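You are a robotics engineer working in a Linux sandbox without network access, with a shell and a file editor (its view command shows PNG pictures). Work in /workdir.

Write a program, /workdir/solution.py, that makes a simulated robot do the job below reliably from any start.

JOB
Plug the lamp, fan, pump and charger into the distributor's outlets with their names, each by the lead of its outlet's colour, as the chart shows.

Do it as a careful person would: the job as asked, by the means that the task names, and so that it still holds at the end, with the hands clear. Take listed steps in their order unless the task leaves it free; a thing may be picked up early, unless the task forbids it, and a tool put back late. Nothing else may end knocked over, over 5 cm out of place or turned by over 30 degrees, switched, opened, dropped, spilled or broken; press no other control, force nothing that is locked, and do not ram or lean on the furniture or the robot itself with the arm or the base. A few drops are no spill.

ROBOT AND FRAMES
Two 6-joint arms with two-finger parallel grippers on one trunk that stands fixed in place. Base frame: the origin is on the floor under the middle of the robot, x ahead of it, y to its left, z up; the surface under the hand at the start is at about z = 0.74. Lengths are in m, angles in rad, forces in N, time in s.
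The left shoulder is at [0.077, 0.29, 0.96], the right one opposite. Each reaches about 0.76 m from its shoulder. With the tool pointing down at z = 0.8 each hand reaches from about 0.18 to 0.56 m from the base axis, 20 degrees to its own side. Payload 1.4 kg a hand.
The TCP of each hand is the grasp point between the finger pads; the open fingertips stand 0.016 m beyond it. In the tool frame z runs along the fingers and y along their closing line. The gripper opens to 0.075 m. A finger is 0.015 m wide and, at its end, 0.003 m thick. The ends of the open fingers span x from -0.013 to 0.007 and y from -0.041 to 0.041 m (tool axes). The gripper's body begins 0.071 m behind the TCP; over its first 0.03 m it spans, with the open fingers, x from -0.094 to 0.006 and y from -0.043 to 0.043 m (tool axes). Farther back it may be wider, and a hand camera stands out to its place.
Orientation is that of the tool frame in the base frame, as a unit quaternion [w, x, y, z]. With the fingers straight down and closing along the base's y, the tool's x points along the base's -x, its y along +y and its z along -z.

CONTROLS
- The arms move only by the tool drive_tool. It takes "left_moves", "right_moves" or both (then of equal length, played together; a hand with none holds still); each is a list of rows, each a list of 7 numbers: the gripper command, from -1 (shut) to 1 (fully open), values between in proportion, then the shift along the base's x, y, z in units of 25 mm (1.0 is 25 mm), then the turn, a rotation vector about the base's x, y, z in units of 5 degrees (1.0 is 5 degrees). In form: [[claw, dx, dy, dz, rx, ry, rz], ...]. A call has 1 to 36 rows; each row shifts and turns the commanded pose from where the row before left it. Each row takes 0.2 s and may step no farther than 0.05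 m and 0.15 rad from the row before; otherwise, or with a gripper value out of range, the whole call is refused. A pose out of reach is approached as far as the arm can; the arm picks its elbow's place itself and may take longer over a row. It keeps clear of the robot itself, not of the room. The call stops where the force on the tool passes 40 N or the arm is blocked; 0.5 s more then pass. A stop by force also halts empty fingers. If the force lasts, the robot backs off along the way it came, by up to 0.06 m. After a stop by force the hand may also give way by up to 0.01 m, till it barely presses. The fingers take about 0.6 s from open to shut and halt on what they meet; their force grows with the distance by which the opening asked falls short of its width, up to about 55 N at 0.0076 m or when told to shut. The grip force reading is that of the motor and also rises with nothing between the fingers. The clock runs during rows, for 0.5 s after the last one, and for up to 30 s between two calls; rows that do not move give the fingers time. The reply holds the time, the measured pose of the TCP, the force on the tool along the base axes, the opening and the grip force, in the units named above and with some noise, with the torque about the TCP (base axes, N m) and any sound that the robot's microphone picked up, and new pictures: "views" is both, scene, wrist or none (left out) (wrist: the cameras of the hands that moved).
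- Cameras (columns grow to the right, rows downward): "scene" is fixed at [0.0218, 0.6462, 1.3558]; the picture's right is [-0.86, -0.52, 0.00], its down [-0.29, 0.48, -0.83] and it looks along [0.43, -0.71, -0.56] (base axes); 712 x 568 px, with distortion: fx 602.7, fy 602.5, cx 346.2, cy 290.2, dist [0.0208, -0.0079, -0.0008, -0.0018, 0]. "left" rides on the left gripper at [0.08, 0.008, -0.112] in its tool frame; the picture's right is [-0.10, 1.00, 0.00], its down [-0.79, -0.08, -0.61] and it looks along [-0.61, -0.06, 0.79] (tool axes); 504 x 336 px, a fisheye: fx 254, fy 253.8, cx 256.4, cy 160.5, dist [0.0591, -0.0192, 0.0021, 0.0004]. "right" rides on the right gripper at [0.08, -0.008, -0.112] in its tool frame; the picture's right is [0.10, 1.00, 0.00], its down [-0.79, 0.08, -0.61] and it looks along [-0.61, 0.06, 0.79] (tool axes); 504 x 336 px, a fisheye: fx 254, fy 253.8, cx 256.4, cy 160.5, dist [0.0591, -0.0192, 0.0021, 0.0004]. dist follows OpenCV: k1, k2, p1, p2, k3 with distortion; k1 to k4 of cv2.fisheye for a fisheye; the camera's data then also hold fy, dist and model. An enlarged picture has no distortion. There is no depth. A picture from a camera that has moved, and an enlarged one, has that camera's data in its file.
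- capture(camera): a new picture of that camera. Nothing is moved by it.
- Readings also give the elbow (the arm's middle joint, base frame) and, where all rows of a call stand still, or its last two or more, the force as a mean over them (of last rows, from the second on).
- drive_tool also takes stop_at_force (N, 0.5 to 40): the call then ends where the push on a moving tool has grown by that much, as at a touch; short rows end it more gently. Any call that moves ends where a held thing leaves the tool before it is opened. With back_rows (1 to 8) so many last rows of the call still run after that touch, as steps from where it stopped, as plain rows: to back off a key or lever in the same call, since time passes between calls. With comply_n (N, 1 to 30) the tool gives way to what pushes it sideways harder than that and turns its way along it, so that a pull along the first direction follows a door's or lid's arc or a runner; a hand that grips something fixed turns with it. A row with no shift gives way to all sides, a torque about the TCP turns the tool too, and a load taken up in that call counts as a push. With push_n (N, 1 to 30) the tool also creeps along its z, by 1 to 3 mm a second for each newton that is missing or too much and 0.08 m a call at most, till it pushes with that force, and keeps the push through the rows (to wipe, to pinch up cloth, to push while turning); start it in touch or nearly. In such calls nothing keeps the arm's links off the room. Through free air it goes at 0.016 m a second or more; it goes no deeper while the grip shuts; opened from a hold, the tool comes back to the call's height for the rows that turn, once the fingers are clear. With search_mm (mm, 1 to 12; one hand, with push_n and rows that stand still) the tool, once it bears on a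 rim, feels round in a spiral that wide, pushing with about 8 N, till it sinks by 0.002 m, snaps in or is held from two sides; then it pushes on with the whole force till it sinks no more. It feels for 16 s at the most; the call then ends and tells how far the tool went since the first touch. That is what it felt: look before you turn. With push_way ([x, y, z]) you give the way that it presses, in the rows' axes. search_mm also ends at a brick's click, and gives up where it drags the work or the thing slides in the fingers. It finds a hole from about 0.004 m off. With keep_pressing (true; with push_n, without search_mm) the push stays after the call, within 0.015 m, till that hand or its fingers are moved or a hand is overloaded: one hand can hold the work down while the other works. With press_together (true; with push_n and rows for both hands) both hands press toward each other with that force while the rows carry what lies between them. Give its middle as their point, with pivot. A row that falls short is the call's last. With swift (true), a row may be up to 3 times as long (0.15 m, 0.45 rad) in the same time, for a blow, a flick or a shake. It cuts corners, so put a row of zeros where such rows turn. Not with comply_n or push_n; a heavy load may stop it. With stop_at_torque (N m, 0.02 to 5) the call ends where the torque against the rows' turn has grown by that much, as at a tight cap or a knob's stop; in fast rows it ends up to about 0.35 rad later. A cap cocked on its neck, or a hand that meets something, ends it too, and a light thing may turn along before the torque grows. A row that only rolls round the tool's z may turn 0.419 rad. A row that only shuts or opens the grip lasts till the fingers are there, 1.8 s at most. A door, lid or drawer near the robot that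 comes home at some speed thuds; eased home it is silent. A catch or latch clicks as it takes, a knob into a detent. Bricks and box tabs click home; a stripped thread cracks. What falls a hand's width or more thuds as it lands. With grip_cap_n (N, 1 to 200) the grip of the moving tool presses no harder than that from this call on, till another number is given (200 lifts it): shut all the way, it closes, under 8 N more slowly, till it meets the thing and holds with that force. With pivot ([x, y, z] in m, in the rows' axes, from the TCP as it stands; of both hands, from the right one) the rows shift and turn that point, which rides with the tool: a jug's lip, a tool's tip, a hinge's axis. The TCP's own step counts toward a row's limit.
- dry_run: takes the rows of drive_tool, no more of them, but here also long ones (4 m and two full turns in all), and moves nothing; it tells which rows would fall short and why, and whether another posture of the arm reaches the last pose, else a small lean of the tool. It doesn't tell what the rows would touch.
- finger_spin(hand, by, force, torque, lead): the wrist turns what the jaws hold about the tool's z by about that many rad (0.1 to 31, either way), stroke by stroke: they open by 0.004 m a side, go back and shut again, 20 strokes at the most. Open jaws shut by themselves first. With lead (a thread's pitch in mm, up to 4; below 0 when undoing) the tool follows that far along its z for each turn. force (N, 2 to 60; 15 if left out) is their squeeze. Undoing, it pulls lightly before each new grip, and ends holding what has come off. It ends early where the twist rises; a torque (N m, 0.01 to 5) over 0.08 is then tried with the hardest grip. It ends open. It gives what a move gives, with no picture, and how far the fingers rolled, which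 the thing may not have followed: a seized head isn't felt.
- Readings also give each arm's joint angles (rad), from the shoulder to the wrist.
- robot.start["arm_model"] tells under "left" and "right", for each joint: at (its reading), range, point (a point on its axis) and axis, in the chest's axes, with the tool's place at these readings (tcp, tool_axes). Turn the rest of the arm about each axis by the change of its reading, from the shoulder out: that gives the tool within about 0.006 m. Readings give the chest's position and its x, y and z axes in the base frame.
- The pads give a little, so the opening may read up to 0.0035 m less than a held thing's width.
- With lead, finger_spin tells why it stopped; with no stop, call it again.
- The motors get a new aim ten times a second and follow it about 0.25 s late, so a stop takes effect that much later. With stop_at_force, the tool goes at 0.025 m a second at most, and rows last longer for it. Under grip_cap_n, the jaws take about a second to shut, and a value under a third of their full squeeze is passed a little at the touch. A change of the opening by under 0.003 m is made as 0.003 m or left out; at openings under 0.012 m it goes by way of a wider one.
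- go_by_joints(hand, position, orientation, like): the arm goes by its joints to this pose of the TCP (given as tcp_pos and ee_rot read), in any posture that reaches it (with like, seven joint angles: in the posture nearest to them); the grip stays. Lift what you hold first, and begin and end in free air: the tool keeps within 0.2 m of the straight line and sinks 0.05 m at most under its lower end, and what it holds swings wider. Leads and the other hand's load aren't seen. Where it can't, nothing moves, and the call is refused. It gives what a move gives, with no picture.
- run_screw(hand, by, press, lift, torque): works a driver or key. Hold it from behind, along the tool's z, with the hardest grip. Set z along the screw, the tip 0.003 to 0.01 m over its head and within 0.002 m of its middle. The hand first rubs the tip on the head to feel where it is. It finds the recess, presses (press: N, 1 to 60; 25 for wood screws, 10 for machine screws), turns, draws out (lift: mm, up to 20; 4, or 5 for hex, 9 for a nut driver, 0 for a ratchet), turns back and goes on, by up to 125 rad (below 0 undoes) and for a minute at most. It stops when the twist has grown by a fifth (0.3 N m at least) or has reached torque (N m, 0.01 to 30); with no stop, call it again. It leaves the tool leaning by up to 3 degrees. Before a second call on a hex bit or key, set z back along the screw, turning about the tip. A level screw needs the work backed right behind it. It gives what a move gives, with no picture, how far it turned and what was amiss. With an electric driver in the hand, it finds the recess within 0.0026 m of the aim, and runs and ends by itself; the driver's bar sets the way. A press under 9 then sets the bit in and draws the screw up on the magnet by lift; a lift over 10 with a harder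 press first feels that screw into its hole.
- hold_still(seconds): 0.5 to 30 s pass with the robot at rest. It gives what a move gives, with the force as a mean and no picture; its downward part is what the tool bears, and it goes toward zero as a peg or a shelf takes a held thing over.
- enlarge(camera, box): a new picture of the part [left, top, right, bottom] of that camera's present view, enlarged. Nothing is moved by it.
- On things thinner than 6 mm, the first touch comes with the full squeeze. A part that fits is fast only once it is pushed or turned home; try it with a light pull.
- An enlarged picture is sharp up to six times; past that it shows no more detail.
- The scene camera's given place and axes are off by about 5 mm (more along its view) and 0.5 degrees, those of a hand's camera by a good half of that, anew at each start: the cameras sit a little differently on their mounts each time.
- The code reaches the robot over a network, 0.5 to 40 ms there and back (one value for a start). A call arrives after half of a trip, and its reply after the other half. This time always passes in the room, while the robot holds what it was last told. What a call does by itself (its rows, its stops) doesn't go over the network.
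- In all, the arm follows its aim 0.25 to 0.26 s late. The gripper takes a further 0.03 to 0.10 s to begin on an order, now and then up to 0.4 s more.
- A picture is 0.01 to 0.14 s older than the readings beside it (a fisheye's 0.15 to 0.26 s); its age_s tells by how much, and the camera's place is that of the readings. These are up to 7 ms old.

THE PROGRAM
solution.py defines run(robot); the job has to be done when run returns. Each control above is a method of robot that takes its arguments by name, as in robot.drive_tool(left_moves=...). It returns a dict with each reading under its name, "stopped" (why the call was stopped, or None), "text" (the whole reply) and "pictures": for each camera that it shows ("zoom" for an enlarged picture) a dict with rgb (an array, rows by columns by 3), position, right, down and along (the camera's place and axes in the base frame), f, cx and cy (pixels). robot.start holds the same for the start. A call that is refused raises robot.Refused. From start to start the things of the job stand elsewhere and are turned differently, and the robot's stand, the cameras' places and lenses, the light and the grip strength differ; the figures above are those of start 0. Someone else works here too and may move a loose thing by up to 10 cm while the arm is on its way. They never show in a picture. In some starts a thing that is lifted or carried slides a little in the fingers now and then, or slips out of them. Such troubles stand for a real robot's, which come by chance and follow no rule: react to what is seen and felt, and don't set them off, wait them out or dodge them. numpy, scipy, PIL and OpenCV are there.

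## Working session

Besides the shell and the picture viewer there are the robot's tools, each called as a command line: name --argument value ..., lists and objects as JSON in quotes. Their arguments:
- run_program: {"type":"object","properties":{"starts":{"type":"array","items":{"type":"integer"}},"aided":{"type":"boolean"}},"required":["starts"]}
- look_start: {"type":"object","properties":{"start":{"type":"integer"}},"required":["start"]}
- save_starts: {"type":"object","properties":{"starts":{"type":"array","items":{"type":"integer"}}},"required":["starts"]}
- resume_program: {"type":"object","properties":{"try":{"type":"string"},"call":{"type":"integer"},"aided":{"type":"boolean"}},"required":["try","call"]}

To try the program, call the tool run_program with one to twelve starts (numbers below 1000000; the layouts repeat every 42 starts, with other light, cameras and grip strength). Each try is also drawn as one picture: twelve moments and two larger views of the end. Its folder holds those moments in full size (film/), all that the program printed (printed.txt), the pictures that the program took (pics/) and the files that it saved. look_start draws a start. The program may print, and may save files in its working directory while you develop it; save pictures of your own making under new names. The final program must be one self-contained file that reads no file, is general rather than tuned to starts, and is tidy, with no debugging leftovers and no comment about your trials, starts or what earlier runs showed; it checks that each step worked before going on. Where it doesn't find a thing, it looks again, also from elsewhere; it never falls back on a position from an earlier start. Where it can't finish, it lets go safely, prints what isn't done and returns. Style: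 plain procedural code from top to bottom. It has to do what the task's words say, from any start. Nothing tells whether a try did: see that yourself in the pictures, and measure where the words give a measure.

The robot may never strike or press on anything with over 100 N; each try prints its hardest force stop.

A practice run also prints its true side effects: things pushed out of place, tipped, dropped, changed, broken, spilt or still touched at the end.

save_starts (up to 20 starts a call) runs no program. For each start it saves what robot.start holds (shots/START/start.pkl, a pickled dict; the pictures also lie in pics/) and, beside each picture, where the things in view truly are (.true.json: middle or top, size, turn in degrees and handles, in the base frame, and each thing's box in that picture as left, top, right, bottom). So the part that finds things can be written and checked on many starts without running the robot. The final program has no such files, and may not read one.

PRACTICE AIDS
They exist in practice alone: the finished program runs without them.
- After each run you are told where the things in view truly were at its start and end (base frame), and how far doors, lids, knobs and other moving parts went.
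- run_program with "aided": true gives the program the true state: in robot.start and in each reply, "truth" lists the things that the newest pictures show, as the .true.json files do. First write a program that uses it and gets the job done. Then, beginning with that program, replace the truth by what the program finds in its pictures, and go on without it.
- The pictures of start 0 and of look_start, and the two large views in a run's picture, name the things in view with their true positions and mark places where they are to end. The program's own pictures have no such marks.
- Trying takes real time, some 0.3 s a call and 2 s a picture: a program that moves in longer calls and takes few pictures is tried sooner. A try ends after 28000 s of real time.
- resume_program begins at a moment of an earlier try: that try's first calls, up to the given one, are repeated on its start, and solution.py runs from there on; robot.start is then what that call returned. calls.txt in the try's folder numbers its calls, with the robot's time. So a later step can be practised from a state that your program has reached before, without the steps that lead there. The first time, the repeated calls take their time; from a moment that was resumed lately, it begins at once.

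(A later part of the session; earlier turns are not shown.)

```bash
cd /workdir && wc -l src/*.py && cat src/a_geometry.py src/b_arms.py
```

```text
   149 src/a_geometry.py
   273 src/b_arms.py
   179 src/c_locate.py
   363 src/core.py
   113 src/d_station.py
   258 src/e_plugs.py
    47 src/exp1.py
    36 src/exp2.py
    37 src/exp3.py
   207 src/f_plan.py
   247 src/g_handle.py
    61 src/h_main.py
    83 src/plug.py
    28 src/z_debug.py
  2081 total
"""Plugs each device into the distributor's outlet of the same name, by the lead of that outlet's colour.

Poses are 4 x 4 matrices in the bench frame unless said otherwise: its origin is on the table under the
middle of the distributor's face, x runs into the sockets, y to the left and z up. A plug's own x runs
from the middle of its body to its pin.
"""
import itertools

import cv2
import numpy as np
from scipy.optimize import linear_sum_assignment
from scipy.spatial.transform import Rotation

HANDS = ("left", "right")
COLOURS = ("yellow", "blue", "red", "green")
WHITE, METAL = 4, 5
TABLE_Z = 0.74
SOCKET_Z, TOP_Z = 0.036, 0.0522
OUTLET_YS, DEVICE_YS = (0.06, 0.02, -0.02, -0.06), (0.29, 0.17, -0.17, -0.29)
OUTLET_LABEL, DEVICE_LABEL = (0.0142, 0.0372, 0.0143), (0.0184, 0.0503, 0.0187)  # x, width, depth
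PIN_TIP, BODY_FRONT, HALF_WIDTH = 0.026, 0.016, 0.007
JOINTS = [0, 1, 3, 4, 5, 6]
STIFFNESS = np.array([88, 88, 88, 11, 11, 11])  # of the joints, N m per rad
FINGERTIP = np.array([0.002, 0, 0.016])
GRIP_DEPTH = 0.006  # of the fingertips, below a plug's axis
USUAL = {"twist": 0.0, "lean": 0.45, "roll": 0.0, "along": -0.008}  # a style of grasp, against the plug's axes
HOVER = 0.07
STAND_OFF = -0.08  # where a held plug is looked at, clear of the ring of its own colour
REST = np.zeros(6)


# ---------------------------------------------------------------- poses and cameras

def frame(rot, pos):
    pose = np.eye(4)
    pose[:3, :3], pose[:3, 3] = rot, pos
    return pose


def inverse(pose):
    return frame(pose[:3, :3].T, -pose[:3, :3].T @ pose[:3, 3])


def apply(pose, points):
    return np.asarray(points) @ pose[:3, :3].T + pose[:3, 3]


def turn(vector):
    return cv2.Rodrigues(np.asarray(vector, float))[0]


def turn_vector(rot):
    return Rotation.from_matrix(rot).as_rotvec()


def nudged(pose, change, about=None):
    """The pose turned by change[:3] about a point (its own origin if none) and shifted by change[3:]."""
    about = pose[:3, 3] if about is None else about
    rot = turn(change[:3])
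    return frame(rot, about - rot @ about + change[3:]) @ pose


def shifted(pose, x=0.0, y=0.0, z=0.0):
    return frame(pose[:3, :3], pose[:3, 3] + [x, y, z])


def level_pose(pos, heading):
    return frame(turn([0, 0, heading]), pos)


def heading_of(pose):
    return np.arctan2(pose[1, 0], pose[0, 0])


def distance(a, b):
    return np.linalg.norm(a[:3, 3] - b[:3, 3])


def wrapped(angle):
    return (angle + np.pi) % (2 * np.pi) - np.pi


def difference(goal, pose):
    return np.r_[turn_vector(goal[:3, :3] @ pose[:3, :3].T), goal[:3, 3] - pose[:3, 3]]


def tool_pose(pos, heading, lean):
    """Fingers down and leaning ahead by lean; the side away from the camera faces heading."""
    return frame(turn([0, 0, heading]) @ turn([0, np.pi - lean, 0]), pos)


def camera_pose(pic):
    axes = np.array([pic["right"], pic["down"], pic["along"]]).T
    return frame(Rotation.from_matrix(axes).as_matrix(), pic["position"])


def pixels(pic, points):
    """Where points given in the camera's own axes lie in its picture."""
    dist = pic.get("dist")
    if pic.get("model") == "fisheye":
        radius = np.hypot(points[..., 0], points[..., 1]) + 1e-9
        angle = np.arctan2(radius, points[..., 2])
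        scale = angle * np.polyval(np.r_[dist[::-1], 1], angle ** 2) / radius
        x, y = points[..., 0] * scale, points[..., 1] * scale
    else:
        depth = np.maximum(points[..., 2], 1e-4)
        x, y = points[..., 0] / depth, points[..., 1] / depth
        if dist is not None:
            r2 = np.minimum(x * x + y * y, 1.5)
            scale = 1 + dist[0] * r2 + dist[1] * r2 ** 2 + dist[4] * r2 ** 3
            x, y = (x * scale + 2 * dist[2] * x * y + dist[3] * (r2 + 2 * x * x),
                    y * scale + dist[2] * (r2 + 2 * y * y) + 2 * dist[3] * x * y)
    return np.stack([pic["f"] * x + pic["cx"], pic.get("fy", pic["f"]) * y + pic["cy"]], -1)


def project(pic, camera, points):
    return pixels(pic, apply(inverse(camera), points))


def sight_line(pic, pose):
    return (pose - pic["camera"])[:3, 3] / distance(pose, pic["camera"])


def sample(image, uv):
    uv = np.clip(uv, -1e4, 1e4).astype(np.float32)
    return cv2.remap(image, uv[..., 0], uv[..., 1], cv2.INTER_LINEAR)


def ramp(value, zero, one):
    return np.clip((value - zero) / (one - zero), 0, 1)


def colour_maps(rgb, close=False):
    """How much each pixel looks yellow, blue, red, green and white, from 0 to 1.

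    A sheen makes yellow as pale as plywood, so pale yellow counts only in a close view.
    """
    image = cv2.GaussianBlur(rgb.astype(np.float32), (0, 0), 0.7) + 8
    red, green, blue = image.transpose(2, 0, 1)
    r, b = np.log(red / green), np.log(blue / green)
    pale, full = (-0.2, -0.45) if close else (-0.5, -0.8)
    return np.stack([
        ramp(b, pale, full) * ramp(r, -0.2, -0.05) * ramp(r, 0.36, 0.26) * ramp(green - blue, 25, 50),
        ramp((blue - green) * b ** 2, 5, 9),
        ramp(r + np.minimum(b, 0), 0.12, 0.35) * ramp(b, -0.55, -0.35) * ramp(red - green, 18, 40),
        ramp(b, 0, -0.15) * ramp(r, -0.2, -0.4) * ramp(green - red, 18, 35),
        ramp(image.min(2), 50, 110) * ramp(np.hypot(r, b), 0.3, 0.18)], -1)


# ---------------------------------------------------------------- the arms and their errors

def forward(arm, joints):
    """The tool's pose in the base frame and its Jacobian (turn, then shift)."""
    pose, axes, points = np.eye(4), [], []
    for axis, point, angle in zip(arm["axes"], arm["points"], joints - arm["at"]):
        axes.append(pose[:3, :3] @ axis)
        points.append(apply(pose, point))
        rot = turn(axis * angle)
        pose = pose @ frame(rot, point - rot @ point)
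    pose = pose @ arm["tool"]
    axes = np.array(axes)
    return pose, np.r_[axes.T, np.cross(axes, pose[:3, 3] - np.array(points)).T]


def arm_from_start(start, hand):
    model = start["arm_model"][hand]
    chest = frame(np.array(start["chest axes"]).T, start["chest position"])
    axes = np.array(model["axis"])[JOINTS] @ chest[:3, :3].T
    tool = chest @ frame(Rotation.from_matrix(np.array(model["tool_axes"]).T).as_matrix(), model["tcp"])
    return {"axes": axes / np.linalg.norm(axes, axis=1, keepdims=True),
            "points": apply(chest, np.array(model["point"])[JOINTS]),
            "at": np.array(model["at"])[JOINTS], "range": np.array(model["range"])[JOINTS], "tool": tool,
            "side": 1 if hand == "left" else -1, "command": tool, "grip": 1.0, "parked": False,
            "sightings": [], "middle": 0.0}


def solve_joints(arm, goal, joints=None):
    """The joint angles for a pose in the base frame, or None."""
    if joints is None:
        foot, joints = arm["points"][0], arm["at"].copy()
        swing = np.arctan2(*(goal[:3, 3] - foot)[1::-1]) - np.arctan2(*(arm["tool"][:3, 3] - foot)[1::-1])
        roll = heading_of(goal) - heading_of(arm["tool"]) - swing
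        joints[0] += swing * np.sign(arm["axes"][0, 2])
        joints[5] = wrapped(joints[5] + roll * np.sign(arm["axes"][5, 2]))
    for _ in range(14):
        pose, jacobian = forward(arm, joints)
        miss = difference(goal, pose)
        if np.abs(miss).max() < 1e-4:
            return joints
        step = np.linalg.solve(jacobian.T @ jacobian + 1e-5 * np.eye(6), jacobian.T @ miss)
        joints = joints + step * min(1, 0.6 / np.abs(step).max())
    return None


def read_pose(job, hand):
    w, x, y, z = job["reply"][hand + "_ee_rot"]
    return frame(Rotation.from_quat([x, y, z, w]).as_matrix(), job["reply"][hand + "_tcp_pos"])


def read_joints(job, hand):
    return np.array(job["reply"][hand + "_joint angles"])[JOINTS]


def error_basis(job, hand, joints):
    """How errors of the joints, of the tool's seat and of the arm's foot move the tool."""
    pose, jacobian = forward(job[hand], joints)
    both = np.kron(np.eye(2), job["bench"][:3, :3])
    return np.c_[both @ jacobian * [0.016, 0.012, 0.012, 0.035, 0.035, 0.035],
                 both @ np.kron(np.diag([0.008, 0.003]), pose[:3, :3]),
                 np.diag([0.004, 0.004, 0.015, 0.008, 0.008, 0.006])]


def error_covariance(a, b):
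    apart = ((a["joints"][:, None] - b["joints"][None]) ** 2).sum(2)
    wide = np.kron(np.exp(-apart / 0.8), np.diag([0.008] * 3 + [0.0015] * 3) ** 2)
    near = np.kron(np.exp(-apart / 0.01), np.diag([0.004] * 3 + [0.0007] * 3) ** 2)
    play = np.kron(np.eye(len(apart)), np.diag([0.003] * 3 + [0.0005] * 3) ** 2) if a is b else 0
    return a["basis"] @ b["basis"].T + wide + near + play


def learn_errors(job, hand):
    """Fits a Gaussian process to how the hand's sighted poses differ from their readings."""
    seen = job[hand]["sightings"]
    past = {"joints": np.array([s["joints"] for s in seen]),
            "basis": np.concatenate([error_basis(job, hand, s["joints"]) for s in seen])}
    among = error_covariance(past, past)
    for i, sighting in enumerate(seen):
        among[6 * i:6 * i + 6, 6 * i:6 * i + 6] += sighting["cov"]
    past["inverse"] = np.linalg.inv(among)
    past["weights"] = past["inverse"] @ np.concatenate(
        [difference(s["pose"], job["bench"] @ s["reading"]) for s in seen])
    job[hand]["past"] = past


def expected_error(job, hand, joints):
    """The tool's true pose less its reading at this posture, and the covariance of that."""
    here = {"joints": joints[None], "basis": error_basis(job, hand, joints)}
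    prior, past = error_covariance(here, here), job[hand].get("past")
    if past is None:
        return np.zeros(6), prior
    across = error_covariance(past, here)
    return across.T @ past["weights"], prior - across.T @ past["inverse"] @ across


def present_error(job, hand):
    return expected_error(job, hand, read_joints(job, hand))[0]


def true_pose(job, hand, error):
    return nudged(job["bench"] @ read_pose(job, hand), error)


def reading_for(job, goal, error):
    return inverse(job["bench"]) @ nudged(goal, -error)


def posture(job, hand, goal, planning=False, ease=0.025):
    """The joint angles at which the tool truly has this pose; None near their limits or with the arm stretched.

    A plan keeps more in reserve, so that it still holds when things turn out to lie a little differently.
    """
    arm, reading = job[hand], reading_for(job, goal, REST)
    joints = solve_joints(arm, reading) if np.linalg.norm(reading[:2, 3] - arm["points"][0, :2]) < 0.75 else None
    if joints is not None:
        joints = solve_joints(arm, reading_for(job, goal, expected_error(job, hand, joints)[0]), joints)
    if joints is None or np.minimum(joints - arm["range"][:, 0], arm["range"][:, 1] - joints).min() < 0.08 * planning:
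        return None
    return joints if np.linalg.svd(forward(arm, joints)[1], compute_uv=False)[-1] > ease + 0.02 * planning else None


def hand_points(opening):
    """Points on the outside of the fingers, the gripper's body and its camera, in the tool's axes."""
    depth = np.arange(-0.016, 0.101, 0.006)
    knots = (-0.016, 0, 0.02, 0.04, 0.055, 0.1)
    front = np.interp(depth, knots, (-0.004, -0.015, -0.03, -0.052, -0.09, -0.094))
    side = opening / 2 + np.interp(depth, knots, (0.004, 0.008, 0.014, 0.025, 0.03, 0.035))
    inner = np.full_like(depth, opening / 2)
    gripper = [np.stack([x, y, -depth], 1) for x in np.linspace(front, 0.008, 4) for y in (-side, -inner, inner, side)]
    return np.concatenate(gripper + [list(itertools.product((0.065, 0.11), (-0.025, 0, 0.025), (-0.1, -0.14)))])


def collides(job, tool, opening, margin):
    """Whether the hand would touch a box, a board, a seated plug, the robot's stand or things beside the work place."""
    boxes = [(0, -0.092, 0.092, TOP_Z), (0.045, -0.345, 0.345, 0.14), (-1, 0.52, 1, 0.08)]
    boxes += [(0, y - 0.027, y + 0.027, TOP_Z) for y in DEVICE_YS]
    boxes += [(-0.042, s["y"] - HALF_WIDTH, s["y"] + HALF_WIDTH, SOCKET_Z + HALF_WIDTH) for s in job["sockets"] if s["done"]]
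    points = apply(tool, hand_points(opening))
    x, y, z = points.T
    in_base = apply(inverse(job["bench"]), points)
    return ((abs(in_base) < np.array([0.162, 0.432, 0.89]) + margin).all(1).any()
            or any(((x > front - margin) & (y > right - margin) & (y < left + margin) & (z < top + margin)).any()
                   for front, right, left, top in boxes))


# ---------------------------------------------------------------- moving

def drive(job, hand, commands, rest=2, **options):
    """Takes the commanded pose through these poses (base frame). Tells whether nothing stopped it."""
    arm, steps = job[hand], []
    for command in commands:
        change = difference(command, arm["command"])
        count = int(max(np.linalg.norm(change[:3]) / 0.145, np.linalg.norm(change[3:]) / 0.048)) + 1
        steps += [change / count] * count
        arm["command"] = command
    rows = [[arm["grip"], *(s[3:] / 0.025).tolist(), *(np.degrees(s[:3]) / 5).tolist()] for s in steps + [REST] * rest]
    while rows:
        part, rows = rows[:36], rows[36:]
        job["reply"] = job["robot"].drive_tool(**{hand + "_moves": part}, **({} if rows else options))
        if job["reply"]["stopped"]:
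            log(job, f"   STOP {hand}: {job['reply']['stopped']}")
            arm["command"] = read_pose(job, hand)
            return False
    return True


def glide(job, hand, command, pace=0.02, **options):
    """Moves the commanded pose along a straight line, by at most pace a row."""
    start = job[hand]["command"]
    change = difference(command, start)
    count = int(np.linalg.norm(change[3:]) / pace) + 1
    return drive(job, hand, [nudged(start, change * (i + 1) / count) for i in range(count)], **options)


def settle(job, hand, reading, tolerance, pace=0.02):
    """In free air, shifts the command until the tool reads as wanted."""
    for attempt, most in enumerate((np.inf, 0.025, 0.012, 0.008, 0.008)):
        miss = difference(reading, read_pose(job, hand))
        if np.linalg.norm(miss[3:]) < tolerance and np.linalg.norm(miss[:3]) < 15 * tolerance:
            break
        if np.linalg.norm(miss[3:]) > most:
            log(job, f"   SETTLE failed {attempt} {np.round(miss[3:] * 1e3, 1)}")
            return False
        if not glide(job, hand, nudged(job[hand]["command"], miss * (0.7 if attempt else 1)), pace, rest=1):
            return False
    return True


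def swing(job, hand, joints, bow=0.0, lift=0.0, **options):
    """Goes to a posture along a line that bows away from the sockets and upward; higher if something is in the way."""
    arm = job[hand]
    start = read_joints(job, hand)
    first, last = forward(arm, start)[0], forward(arm, joints)[0]
    if np.linalg.norm(difference(arm["command"], first) * [0.2, 0.2, 0.2, 1, 1, 1]) > 0.02:
        log(job, f"   RESYNC {hand} {np.round(difference(arm['command'], first), 3)}")
        arm["command"] = first
    count = int(max((distance(last, first) + bow + 2 * lift) / 0.035, np.abs(joints - start).max() / 0.13)) + 2
    for height in (lift, lift + 0.03, lift + 0.06):
        path = []
        for share in np.arange(1, count + 1) / count:
            arch = abs(np.sin(np.pi * share))
            place = (first + share * (last - first))[:3, 3] - bow * arch * job["bench"][0, :3] + [0, 0, height * arch ** 0.5]
            path.append(frame(forward(arm, start + share * (joints - start))[0][:3, :3], place))
        if not any(collides(job, job["bench"] @ pose, 0.03, 0.012) for pose in path[1:-2]):
            break
    arm["parked"] = False
    return drive(job, hand, path, **options) and (distance(read_pose(job, hand), last) < 0.025 or catch_up(job, hand, last))


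def catch_up(job, hand, reading):
    """After a way that the arm could not quite follow, goes straight for its end."""
    log(job, f"   CATCH UP {hand} {np.round(difference(reading, read_pose(job, hand)), 3)} {[l[:150] for l in job['reply']['text'].splitlines() if 'reach' in l]}")
    miss = difference(reading, read_pose(job, hand))
    return glide(job, hand, nudged(job[hand]["command"], miss)) and distance(read_pose(job, hand), reading) < 0.025


def park(job, hand):
    """Draws the hand back to its own side, high above the table."""
    arm = job[hand]
    if not arm["parked"]:
        pose = tool_pose([0.195, 0.405 * arm["side"], TABLE_Z + 0.24], 0.6 * arm["side"], 0.1)
        arm["parked"] = swing(job, hand, solve_joints(arm, pose), rest=0)


def other(hand):
    return HANDS[1 - HANDS.index(hand)]


def travel(job, hand, goal, **options):
    """Takes the tool to a pose above the bench, with the other hand out of the way."""
    joints = posture(job, hand, goal)
    if joints is None:
        return False
    park(job, other(hand))
    return swing(job, hand, joints, **options)


def seated_pose(socket):
    return frame(turn([socket["roll"], 0, 0]), [-BODY_FRONT, socket["y"], SOCKET_Z])


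def anchor_of(job, colour):
    """The seated plug of a lead that is begun, or None."""
    return next((seated_pose(s) for s in job["sockets"] if s["colour"] == colour and s["done"]), None)


def wraps(start, goal, anchor):
    """Whether a plug that goes from start to goal sweeps its pin across the way to its seated mate."""
    bearings = [np.arctan2(*(apply(anchor, [-0.045, 0, 0]) - pose[:3, 3])[1::-1]) for pose in (start, goal)]
    first = wrapped(bearings[0] - heading_of(start))
    return first * (first + wrapped(bearings[1] - bearings[0]) - wrapped(heading_of(goal) - heading_of(start))) < 0


def carry(job, move, place, tool, **options):
    """Takes the held plug to a place: clear of the row of sockets, or high up where its cord could catch or wind round it."""
    plug, anchor = move["plug"], anchor_of(job, move["plug"]["colour"])
    start = plug["pose"]
    if plug["cord"] or (anchor is not None and wraps(start, place, anchor)):
        log(job, "   HIGH carry")
        return travel(job, move["hand"], tool, lift=0.12, **options)
    bow = np.clip((start[0, 3] + place[0, 3]) / 2 + 0.15, 0, 0.1) * ramp(abs(start[1, 3] - place[1, 3]), 0.05, 0.25)
    return travel(job, move["hand"], tool, bow=bow, **options)


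def set_opening(job, hand, width):
    job[hand]["grip"] = float(np.clip(width / 0.0375 - 1, -1, 1))


def holds(job, hand, cord=False):
    """Whether the shut fingers have a plug's body between them or, if that counts too, a cord."""
    return (0.0004 if cord else 0.0108) < job["reply"][hand + "_grip_width"] < 0.0148
```

```bash
cd /workdir && cat src/c_locate.py src/d_station.py
```

```text
# ---------------------------------------------------------------- locating a hand's camera on the bench

def bench_edges(colours):
    """Points on the outlines of labels and rings: place, way inward, way along and kind."""
    rows = []

    def label(y, size, kind):
        middle, width, depth = np.array([size[0], y, TOP_Z]), size[1], size[2]
        for side in (-1, 1):
            for t in np.linspace(-0.4, 0.4, 7):
                rows.append([*(middle + [side * depth / 2, t * width, 0]), -side, 0, 0, 0, 1, 0, kind])
            for t in (-0.25, 0, 0.25):
                rows.append([*(middle + [t * depth, side * width / 2, 0]), 0, -side, 0, 1, 0, 0, kind])

    def ring(y, radius, kind, count):
        for angle in np.arange(count) * 2 * np.pi / count:
            c, s = np.cos(angle), np.sin(angle)
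            rows.append([0, y + radius * c, SOCKET_Z + radius * s, 0, -c, -s, 0, -s, c, kind])

    for kind, y in zip(colours, OUTLET_YS):
        label(y, OUTLET_LABEL, kind)
        ring(y, 0.0111, kind, 20)
        ring(y, 0.00355, METAL, 12)
    for y in DEVICE_YS:
        label(y, DEVICE_LABEL, WHITE)
        ring(y, 0.00355, METAL, 16)
    rows = np.array(rows)
    return {"at": rows[:, :3], "inward": rows[:, 3:6], "along": rows[:, 6:9], "kind": rows[:, 9].astype(int)}


def peak_offsets(strength, offsets, reach):
    """For each row the best peak near the middle: its sub-pixel offset, its index and whether it is a true peak."""
    index = np.argmax((strength * np.exp(-0.5 * (offsets / reach) ** 2))[:, 1:-1], 1) + 1
    rows = np.arange(len(index))
    a, b, c = strength[rows, index - 1], strength[rows, index], strength[rows, index + 1]
    fine = np.clip(0.5 * (a - c) / np.minimum(a - 2 * b + c, -1e-6), -1, 1)
    return offsets[index] + fine * (offsets[1] - offsets[0]), index, (b >= a) & (b >= c)


def find_edges(pic, camera, edges, reach):
    """Looks across each model edge for the true one; gives points, normals and which were found."""
    channels = np.array([[.5, .5, 0], [0, 0, 1], [1, 0, 0], [0, 1, 0], [.33, .34, .33], [.33, .34, .33]])
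    kind = edges["kind"]
    uv = project(pic, camera, edges["at"])
    along = project(pic, camera, edges["at"] + 1e-3 * edges["along"]) - uv
    along /= np.linalg.norm(along, axis=1, keepdims=True) + 1e-12
    normal = np.stack([along[:, 1], -along[:, 0]], 1)
    per_mm = (normal * (project(pic, camera, edges["at"] + 1e-3 * edges["inward"]) - uv)).sum(1)
    normal *= np.sign(per_mm)[:, None]
    offsets = np.arange(-reach - 2, reach + 2.01, 0.5)
    across = uv[:, None] + offsets[None, :, None] * normal[:, None]
    image = pic["rgb"].astype(np.float32)
    value = sum((sample(image, across + k * along[:, None]) * channels[kind][:, None]).sum(2) for k in (-1, 0, 1)) / 3
    step = value[:, 6:-2] - value[:, 2:-6]
    ridge = value[:, 4:-4] - np.maximum(value[:, 8:], value[:, :-8])
    strength = np.where((kind == METAL)[:, None], ridge, step)
    offset, index, found = peak_offsets(strength, offsets[4:-4], reach)
    rows = np.arange(len(kind))
    point = uv + offset[:, None] * normal
    hue = sample(pic["maps"][..., :4], (point + 1.5 * normal)[:, None])[:, 0]
    inside = sample(image, (point + 1.5 * normal)[:, None])[:, 0]
    fits = np.where(kind < WHITE, hue[rows, np.minimum(kind, 3)] > 0.2, inside.min(1) > 0.75 * inside.max(1))
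    fits &= (strength[rows, index] > 18) & (value[rows, index] < 0.62 * value[rows, index + 8]) & (abs(per_mm) > 0.25)
    found &= np.where(kind == METAL, (strength[rows, index] > 6) & (abs(per_mm) > 1.3), fits)
    found &= ((uv > 4) & (uv < np.array(image.shape[1::-1]) - 5)).all(1)
    return point, normal, found


def robust_fit(misses, guess, mean, cov, scale):
    """Gauss-Newton with outliers played down; gives the fit, the data's information and the misses."""
    prior = np.linalg.inv(cov)
    for _ in range(4):
        miss = misses(guess)
        jacobian = np.stack([(misses(guess + 1e-5 * e) - miss) / 1e-5 for e in np.eye(len(guess))], 1)
        weight = 1 / (1 + (miss / scale) ** 2) ** 2
        information = jacobian.T @ (jacobian * weight[:, None])
        guess = guess - np.linalg.solve(information + prior, jacobian.T @ (weight * miss) + prior @ (guess - mean))
    return guess, information, miss


def rough_error(pic, camera, about, edges, mean, cov):
    """A random search for the pose error that lays the model's colours on the picture's."""
    used = (edges["kind"] < METAL) & (np.arange(len(edges["kind"])) % 3 == 0)
    kind, at, inward = edges["kind"][used], edges["at"][used], edges["inward"][used]
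    spread, random = np.linalg.cholesky(cov), np.random.default_rng(0)
    trials = random.normal(size=(12000, 6))
    for round_, blur in enumerate((2, 1.5, 1, 1, 0.7, 0.5)):
        maps = cv2.GaussianBlur(pic["maps"], (0, 0), blur)
        maps[[0, -1]], maps[:, [0, -1]] = 0, 0
        errors = mean + trials @ spread.T
        rots = Rotation.from_rotvec(errors[:, :3]).as_matrix()
        contrast = 0
        for points, sign in ((at + 0.002 * inward, 1), (at - 0.005 * inward, -1)):
            moved = (points[None] - about - errors[:, None, 3:]) @ rots + about
            uv = np.clip(np.rint(project(pic, camera, moved)), 0, np.array(maps.shape[1::-1]) - 1).astype(int)
            contrast = contrast + sign * maps[uv[..., 1], uv[..., 0], kind[None]]
        score = np.maximum(contrast, 0).sum(1) - 0.5 * (trials ** 2).sum(1)
        best = trials[np.argsort(-score)[:30]]
        trials = np.r_[best, best[random.integers(30, size=2500)] + random.normal(size=(2500, 6)) * 0.25 * 0.7 ** round_]
    return mean + spread @ best[0]


def fit_error(job, pics, about, error, mean, cov):
    """Lays the model's edges on the pictures, from one guess. Gives the error, its information and how many matched."""
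    edges, cameras = job["edges"], [job["bench"] @ camera_pose(pic) for pic in pics]
    for reach in (5, 4, 3, 2):
        found = [find_edges(pic, nudged(camera, error, about), edges, reach * np.sqrt(pic["f"] / 254))
                 for pic, camera in zip(pics, cameras)]

        def misses(change):
            return np.concatenate([
                ((project(pic, nudged(camera, change, about), edges["at"][ok]) - point[ok]) * normal[ok]).sum(1)
                for pic, camera, (point, normal, ok) in zip(pics, cameras, found)])

        error, information, miss = robust_fit(misses, error, mean, cov, max(0.7, reach - 2))
    return error, information, int((abs(miss) < 1).sum())


def locate(job, hand, pics, mean, cov, guess=None):
    """Fixes the hand's true pose from pictures at its present posture, starting from the expected error or a guess.

    Each picture gets its camera's pose on the bench. Gives the error and a sighting (None if too little matched).
    """
    about = true_pose(job, hand, REST)[:3, 3]
    wide = cov + np.diag([0.012] * 3 + [0.005] * 3) ** 2
    if guess is None:
        guess = rough_error(pics[0], job["bench"] @ camera_pose(pics[0]), about, job["edges"], mean, wide)
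    fits = [fit_error(job, pics, about, start, mean, cov) for start in (mean, guess)]
    error, information, matched = max(fits, key=lambda fit: fit[2] - (fit[0] - mean) @ np.linalg.solve(wide, fit[0] - mean))
    sighting = None
    if matched >= 30:
        loose = information + np.linalg.inv(25 * cov)
        alone = mean + np.linalg.solve(loose, (information + np.linalg.inv(cov)) @ (error - mean))
        sighting = {"joints": read_joints(job, hand), "reading": read_pose(job, hand), "matched": matched,
                    "pose": true_pose(job, hand, alone), "cov": np.linalg.inv(loose)}
    else:
        error = mean
    for pic in pics:
        pic["camera"] = nudged(job["bench"] @ camera_pose(pic), error, about)
    log(job, f"   locate {hand} n={[f[2] for f in fits]} err={np.round(np.degrees(error[:3]), 1)} {np.round(error[3:] * 1e3, 1)} new={np.round(np.degrees((error - mean)[:3]), 1)} {np.round((error - mean)[3:] * 1e3, 1)} m2={(error - mean) @ np.linalg.solve(cov, error - mean):.0f}")
    return error, sighting


def picture(job, hand):
    """The hand camera's newest picture, with its colour maps."""
    if hand not in (job["reply"].get("pictures") or {}):
        job["reply"] = {**job["reply"], **job["robot"].capture(camera=hand)}
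    pic = job["reply"]["pictures"][hand]
    return dict(pic, maps=colour_maps(pic["rgb"]))


def enlarge(job, hand, pic, points):
    """An enlarged picture that takes in these points, as the located picture shows them."""
    uv = project(pic, pic["camera"], points)
    size = np.array(pic["rgb"].shape[1::-1])
    half = np.clip(np.ptp(uv, axis=0).max() / 2 + 5, 20, size.min() / 2 - 1)
    middle = np.clip((uv.min(0) + uv.max(0)) / 2, half, size - 1 - half)
    box = [int(round(v)) for v in (*(middle - half), *(middle + half))]
    zoom = job["robot"].enlarge(camera=hand, box=box)["pictures"]["zoom"]
    return dict(zoom, maps=colour_maps(zoom["rgb"], close=True),
                camera=pic["camera"] @ inverse(camera_pose(pic)) @ camera_pose(zoom))


def look(job, hand, points=None):
    """Takes a located picture, enlarged round the points if there are any. Gives it and the hand's error."""
    arm, joints = job[hand], read_joints(job, hand)
    mean, cov = expected_error(job, hand, joints)
    pics = [picture(job, hand)]
    error, sighting = locate(job, hand, pics, mean, cov)
    if points is not None:
        pics.append(enlarge(job, hand, pics[0], points))
        error, sighting = locate(job, hand, pics, mean, cov, error)
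    if sighting:
        arm["sightings"] = [s for s in arm["sightings"] if np.abs(s["joints"] - joints).max() > 0.05][-30:] + [sighting]
        learn_errors(job, hand)
    log(job, pics)
    return pics[-1], error


# ---------------------------------------------------------------- finding the station and reading its labels

def spot_distributor(pic):
    """Looks for the row of coloured labels and rings. Gives the bench frame as seen and the outlets' colours."""
    cell = 0.004
    xs, ys = np.meshgrid(np.arange(0.0, 0.95, cell), np.arange(-0.75, 0.75, cell), indexing="ij")
    top, face = (cv2.GaussianBlur(sample(pic["maps"], project(
        pic, camera_pose(pic), np.stack([xs, ys, np.full_like(xs, TABLE_Z + z)], -1))), (0, 0), 1.2)
        for z in (TOP_Z, SOCKET_Z))
    best = (0, None, None)
    for yaw in np.radians(np.arange(-72, 73, 4)):
        def seen_at(image, x, y):
            return np.roll(image, tuple(-np.rint((turn([0, 0, yaw]) @ [x, y, 0])[:2] / cell).astype(int)), (0, 1))

        slots = np.stack([np.sqrt(seen_at(top[..., :4], OUTLET_LABEL[0], y) * seen_at(face[..., :4], 0, y))
                          for y in OUTLET_YS], 2)
        score = np.minimum(slots.max(2).sum(2), slots.max(3).sum(2))
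        score *= 1 + 0.3 * sum(seen_at(top[..., WHITE], DEVICE_LABEL[0], y) for y in DEVICE_YS)
        i, j = np.unravel_index(score.argmax(), score.shape)
        colours = linear_sum_assignment(-slots[i, j])[1]
        if score[i, j] > best[0] and np.sort(slots[i, j][np.arange(4), colours])[1] > 0.1:
            best = (score[i, j], inverse(level_pose([xs[i, j], ys[i, j], TABLE_Z], yaw)), colours.tolist())
    return best[1:]


def sight_station(job, hand):
    """Looks for the distributor from several places until the hand's camera is located on it."""
    arm = job[hand]
    set_opening(job, hand, 0.005)
    for x, y, heading, lean in ((0.36, 0.17, -15, 25), (0.3, 0.22, -20, 10), (0.34, 0.1, 0, 20), (0.3, 0.25, -50, 20),
                                (0.28, 0.25, 25, 10), (0.3, 0.3, 50, 10), (0.42, 0.15, -15, 35)):
        pose = tool_pose([x, y * arm["side"], TABLE_Z + 0.21], np.radians(heading) * arm["side"], np.radians(lean))
        swing(job, hand, solve_joints(arm, pose), views="wrist")
        pic = picture(job, hand)
        bench, colours = spot_distributor(pic)
        if bench is None:
            continue
        job.update(bench=bench, colours=colours, edges=bench_edges(colours))
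        about_distributor = np.eye(6)
        about_distributor[3:, :3] = np.cross(np.eye(3), true_pose(job, hand, REST)[:3, 3]).T
        cov = about_distributor @ np.diag([0.05, 0.05, 0.04, 0.008, 0.008, 0.012]) ** 2 @ about_distributor.T
        sighting = locate(job, hand, [pic], REST, cov)[1]
        log(job, [pic])
        if sighting and sighting["matched"] >= 75:
            arm["sightings"] = [sighting]
            return True
    return False


def find_station(job):
    """Sets the bench frame so that both hands' readings agree with where they saw themselves."""
    park(job, "right")
    for hand in HANDS:
        found = sight_station(job, hand)
        if not found:
            return False
        if hand == "left":
            park(job, hand)
    read, seen = (np.array([job[hand]["sightings"][0][key][:3, 3] for hand in HANDS]) for key in ("reading", "pose"))
    rot = turn([0, 0, np.arctan2(*(seen[0] - seen[1])[1::-1]) - np.arctan2(*(read[0] - read[1])[1::-1])])
    job["bench"] = frame(rot, np.r_[(seen.mean(0) - rot @ read.mean(0))[:2], -TABLE_Z])
    for hand in HANDS:
        learn_errors(job, hand)
    log(job, f"bench {np.round(inverse(job['bench'])[:3, 3], 3)} yaw {-np.degrees(heading_of(job['bench'])):.1f} colours {job['colours']}")
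    return True


def label_points(y, size, columns, rows):
    """A grid over a label, in reading order."""
    across, down = np.meshgrid(np.linspace(0.475, -0.475, columns), np.linspace(0.44, -0.44, rows))
    return np.stack([size[0] + down * size[2], y + across * size[1], np.full_like(down, TOP_Z)], -1)


def lettering(pic, y, size):
    """A label's ink, whatever its colour, on a grid of one size."""
    patch = sample(pic["rgb"].astype(np.float32), project(pic, pic["camera"], label_points(y, size, 128, 44)))
    ink = np.linalg.norm(patch - np.median(patch.reshape(-1, 3), 0), axis=2)
    return cv2.GaussianBlur(np.clip(ink / (np.percentile(ink, 85) + 1e-6), 0, 1).astype(np.float32), (0, 0), 1.2)


def likeness_of(a, b):
    """How well two letterings agree, allowing for a small shift and stretch."""
    return max(cv2.matchTemplate(a, cv2.resize(b, None, fx=scale, fy=scale)[6:-6, 8:-8], cv2.TM_CCOEFF_NORMED).max()
               for scale in (0.96, 1.0, 1.04))


def read_labels(job):
    """Pairs each outlet with the device whose label has the same lettering, and lists the eight sockets."""
    likeness = np.zeros((4, 4))
    for round_ in range(4):
        names = {}
        for ys, size in ((DEVICE_YS[2:], DEVICE_LABEL), (OUTLET_YS, OUTLET_LABEL), (DEVICE_YS[:2], DEVICE_LABEL)):
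            views = [(hand, tool_pose([x, np.mean(ys) + y, 0.15], heading, 0.3))
                     for x, y, heading in ((-0.05, 0, 0), (-0.09, 0.06, -0.4), (-0.09, -0.06, 0.4), (-0.2, 0.15, -0.6))
                     for hand in (HANDS if np.mean(ys) > 0 else HANDS[::-1])]
            views = [view for view in views if posture(job, *view, True) is not None]
            if not views:
                return False
            hand, pose = views[round_ % len(views)]
            travel(job, hand, shifted(pose, z=0.01 * round_), views="wrist")
            zoom = look(job, hand, np.concatenate([label_points(y, size, 2, 2).reshape(-1, 3) for y in ys]))[0]
            names.update({y: lettering(zoom, y, size) for y in ys})
        likeness += [[likeness_of(names[outlet], names[device]) for device in DEVICE_YS] for outlet in OUTLET_YS]
        ranked = sorted((likeness[np.arange(4), list(order)].sum(), order) for order in itertools.permutations(range(4)))
        log(job, f"labels {ranked[-1][1]} margin {ranked[-1][0] - ranked[-2][0]:.2f} {np.round(likeness, 2).tolist()}")
        if ranked[-1][0] - ranked[-2][0] > 0.4:
            job["sockets"] = [{"colour": colour, "y": y, "kind": kind, "roll": 0, "done": False, "failures": []}
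                              for colour, outlet, device in zip(job["colours"], OUTLET_YS, ranked[-1][1])
                              for y, kind in ((outlet, "outlet"), (DEVICE_YS[device], "device"))]
            return True
    return False
```

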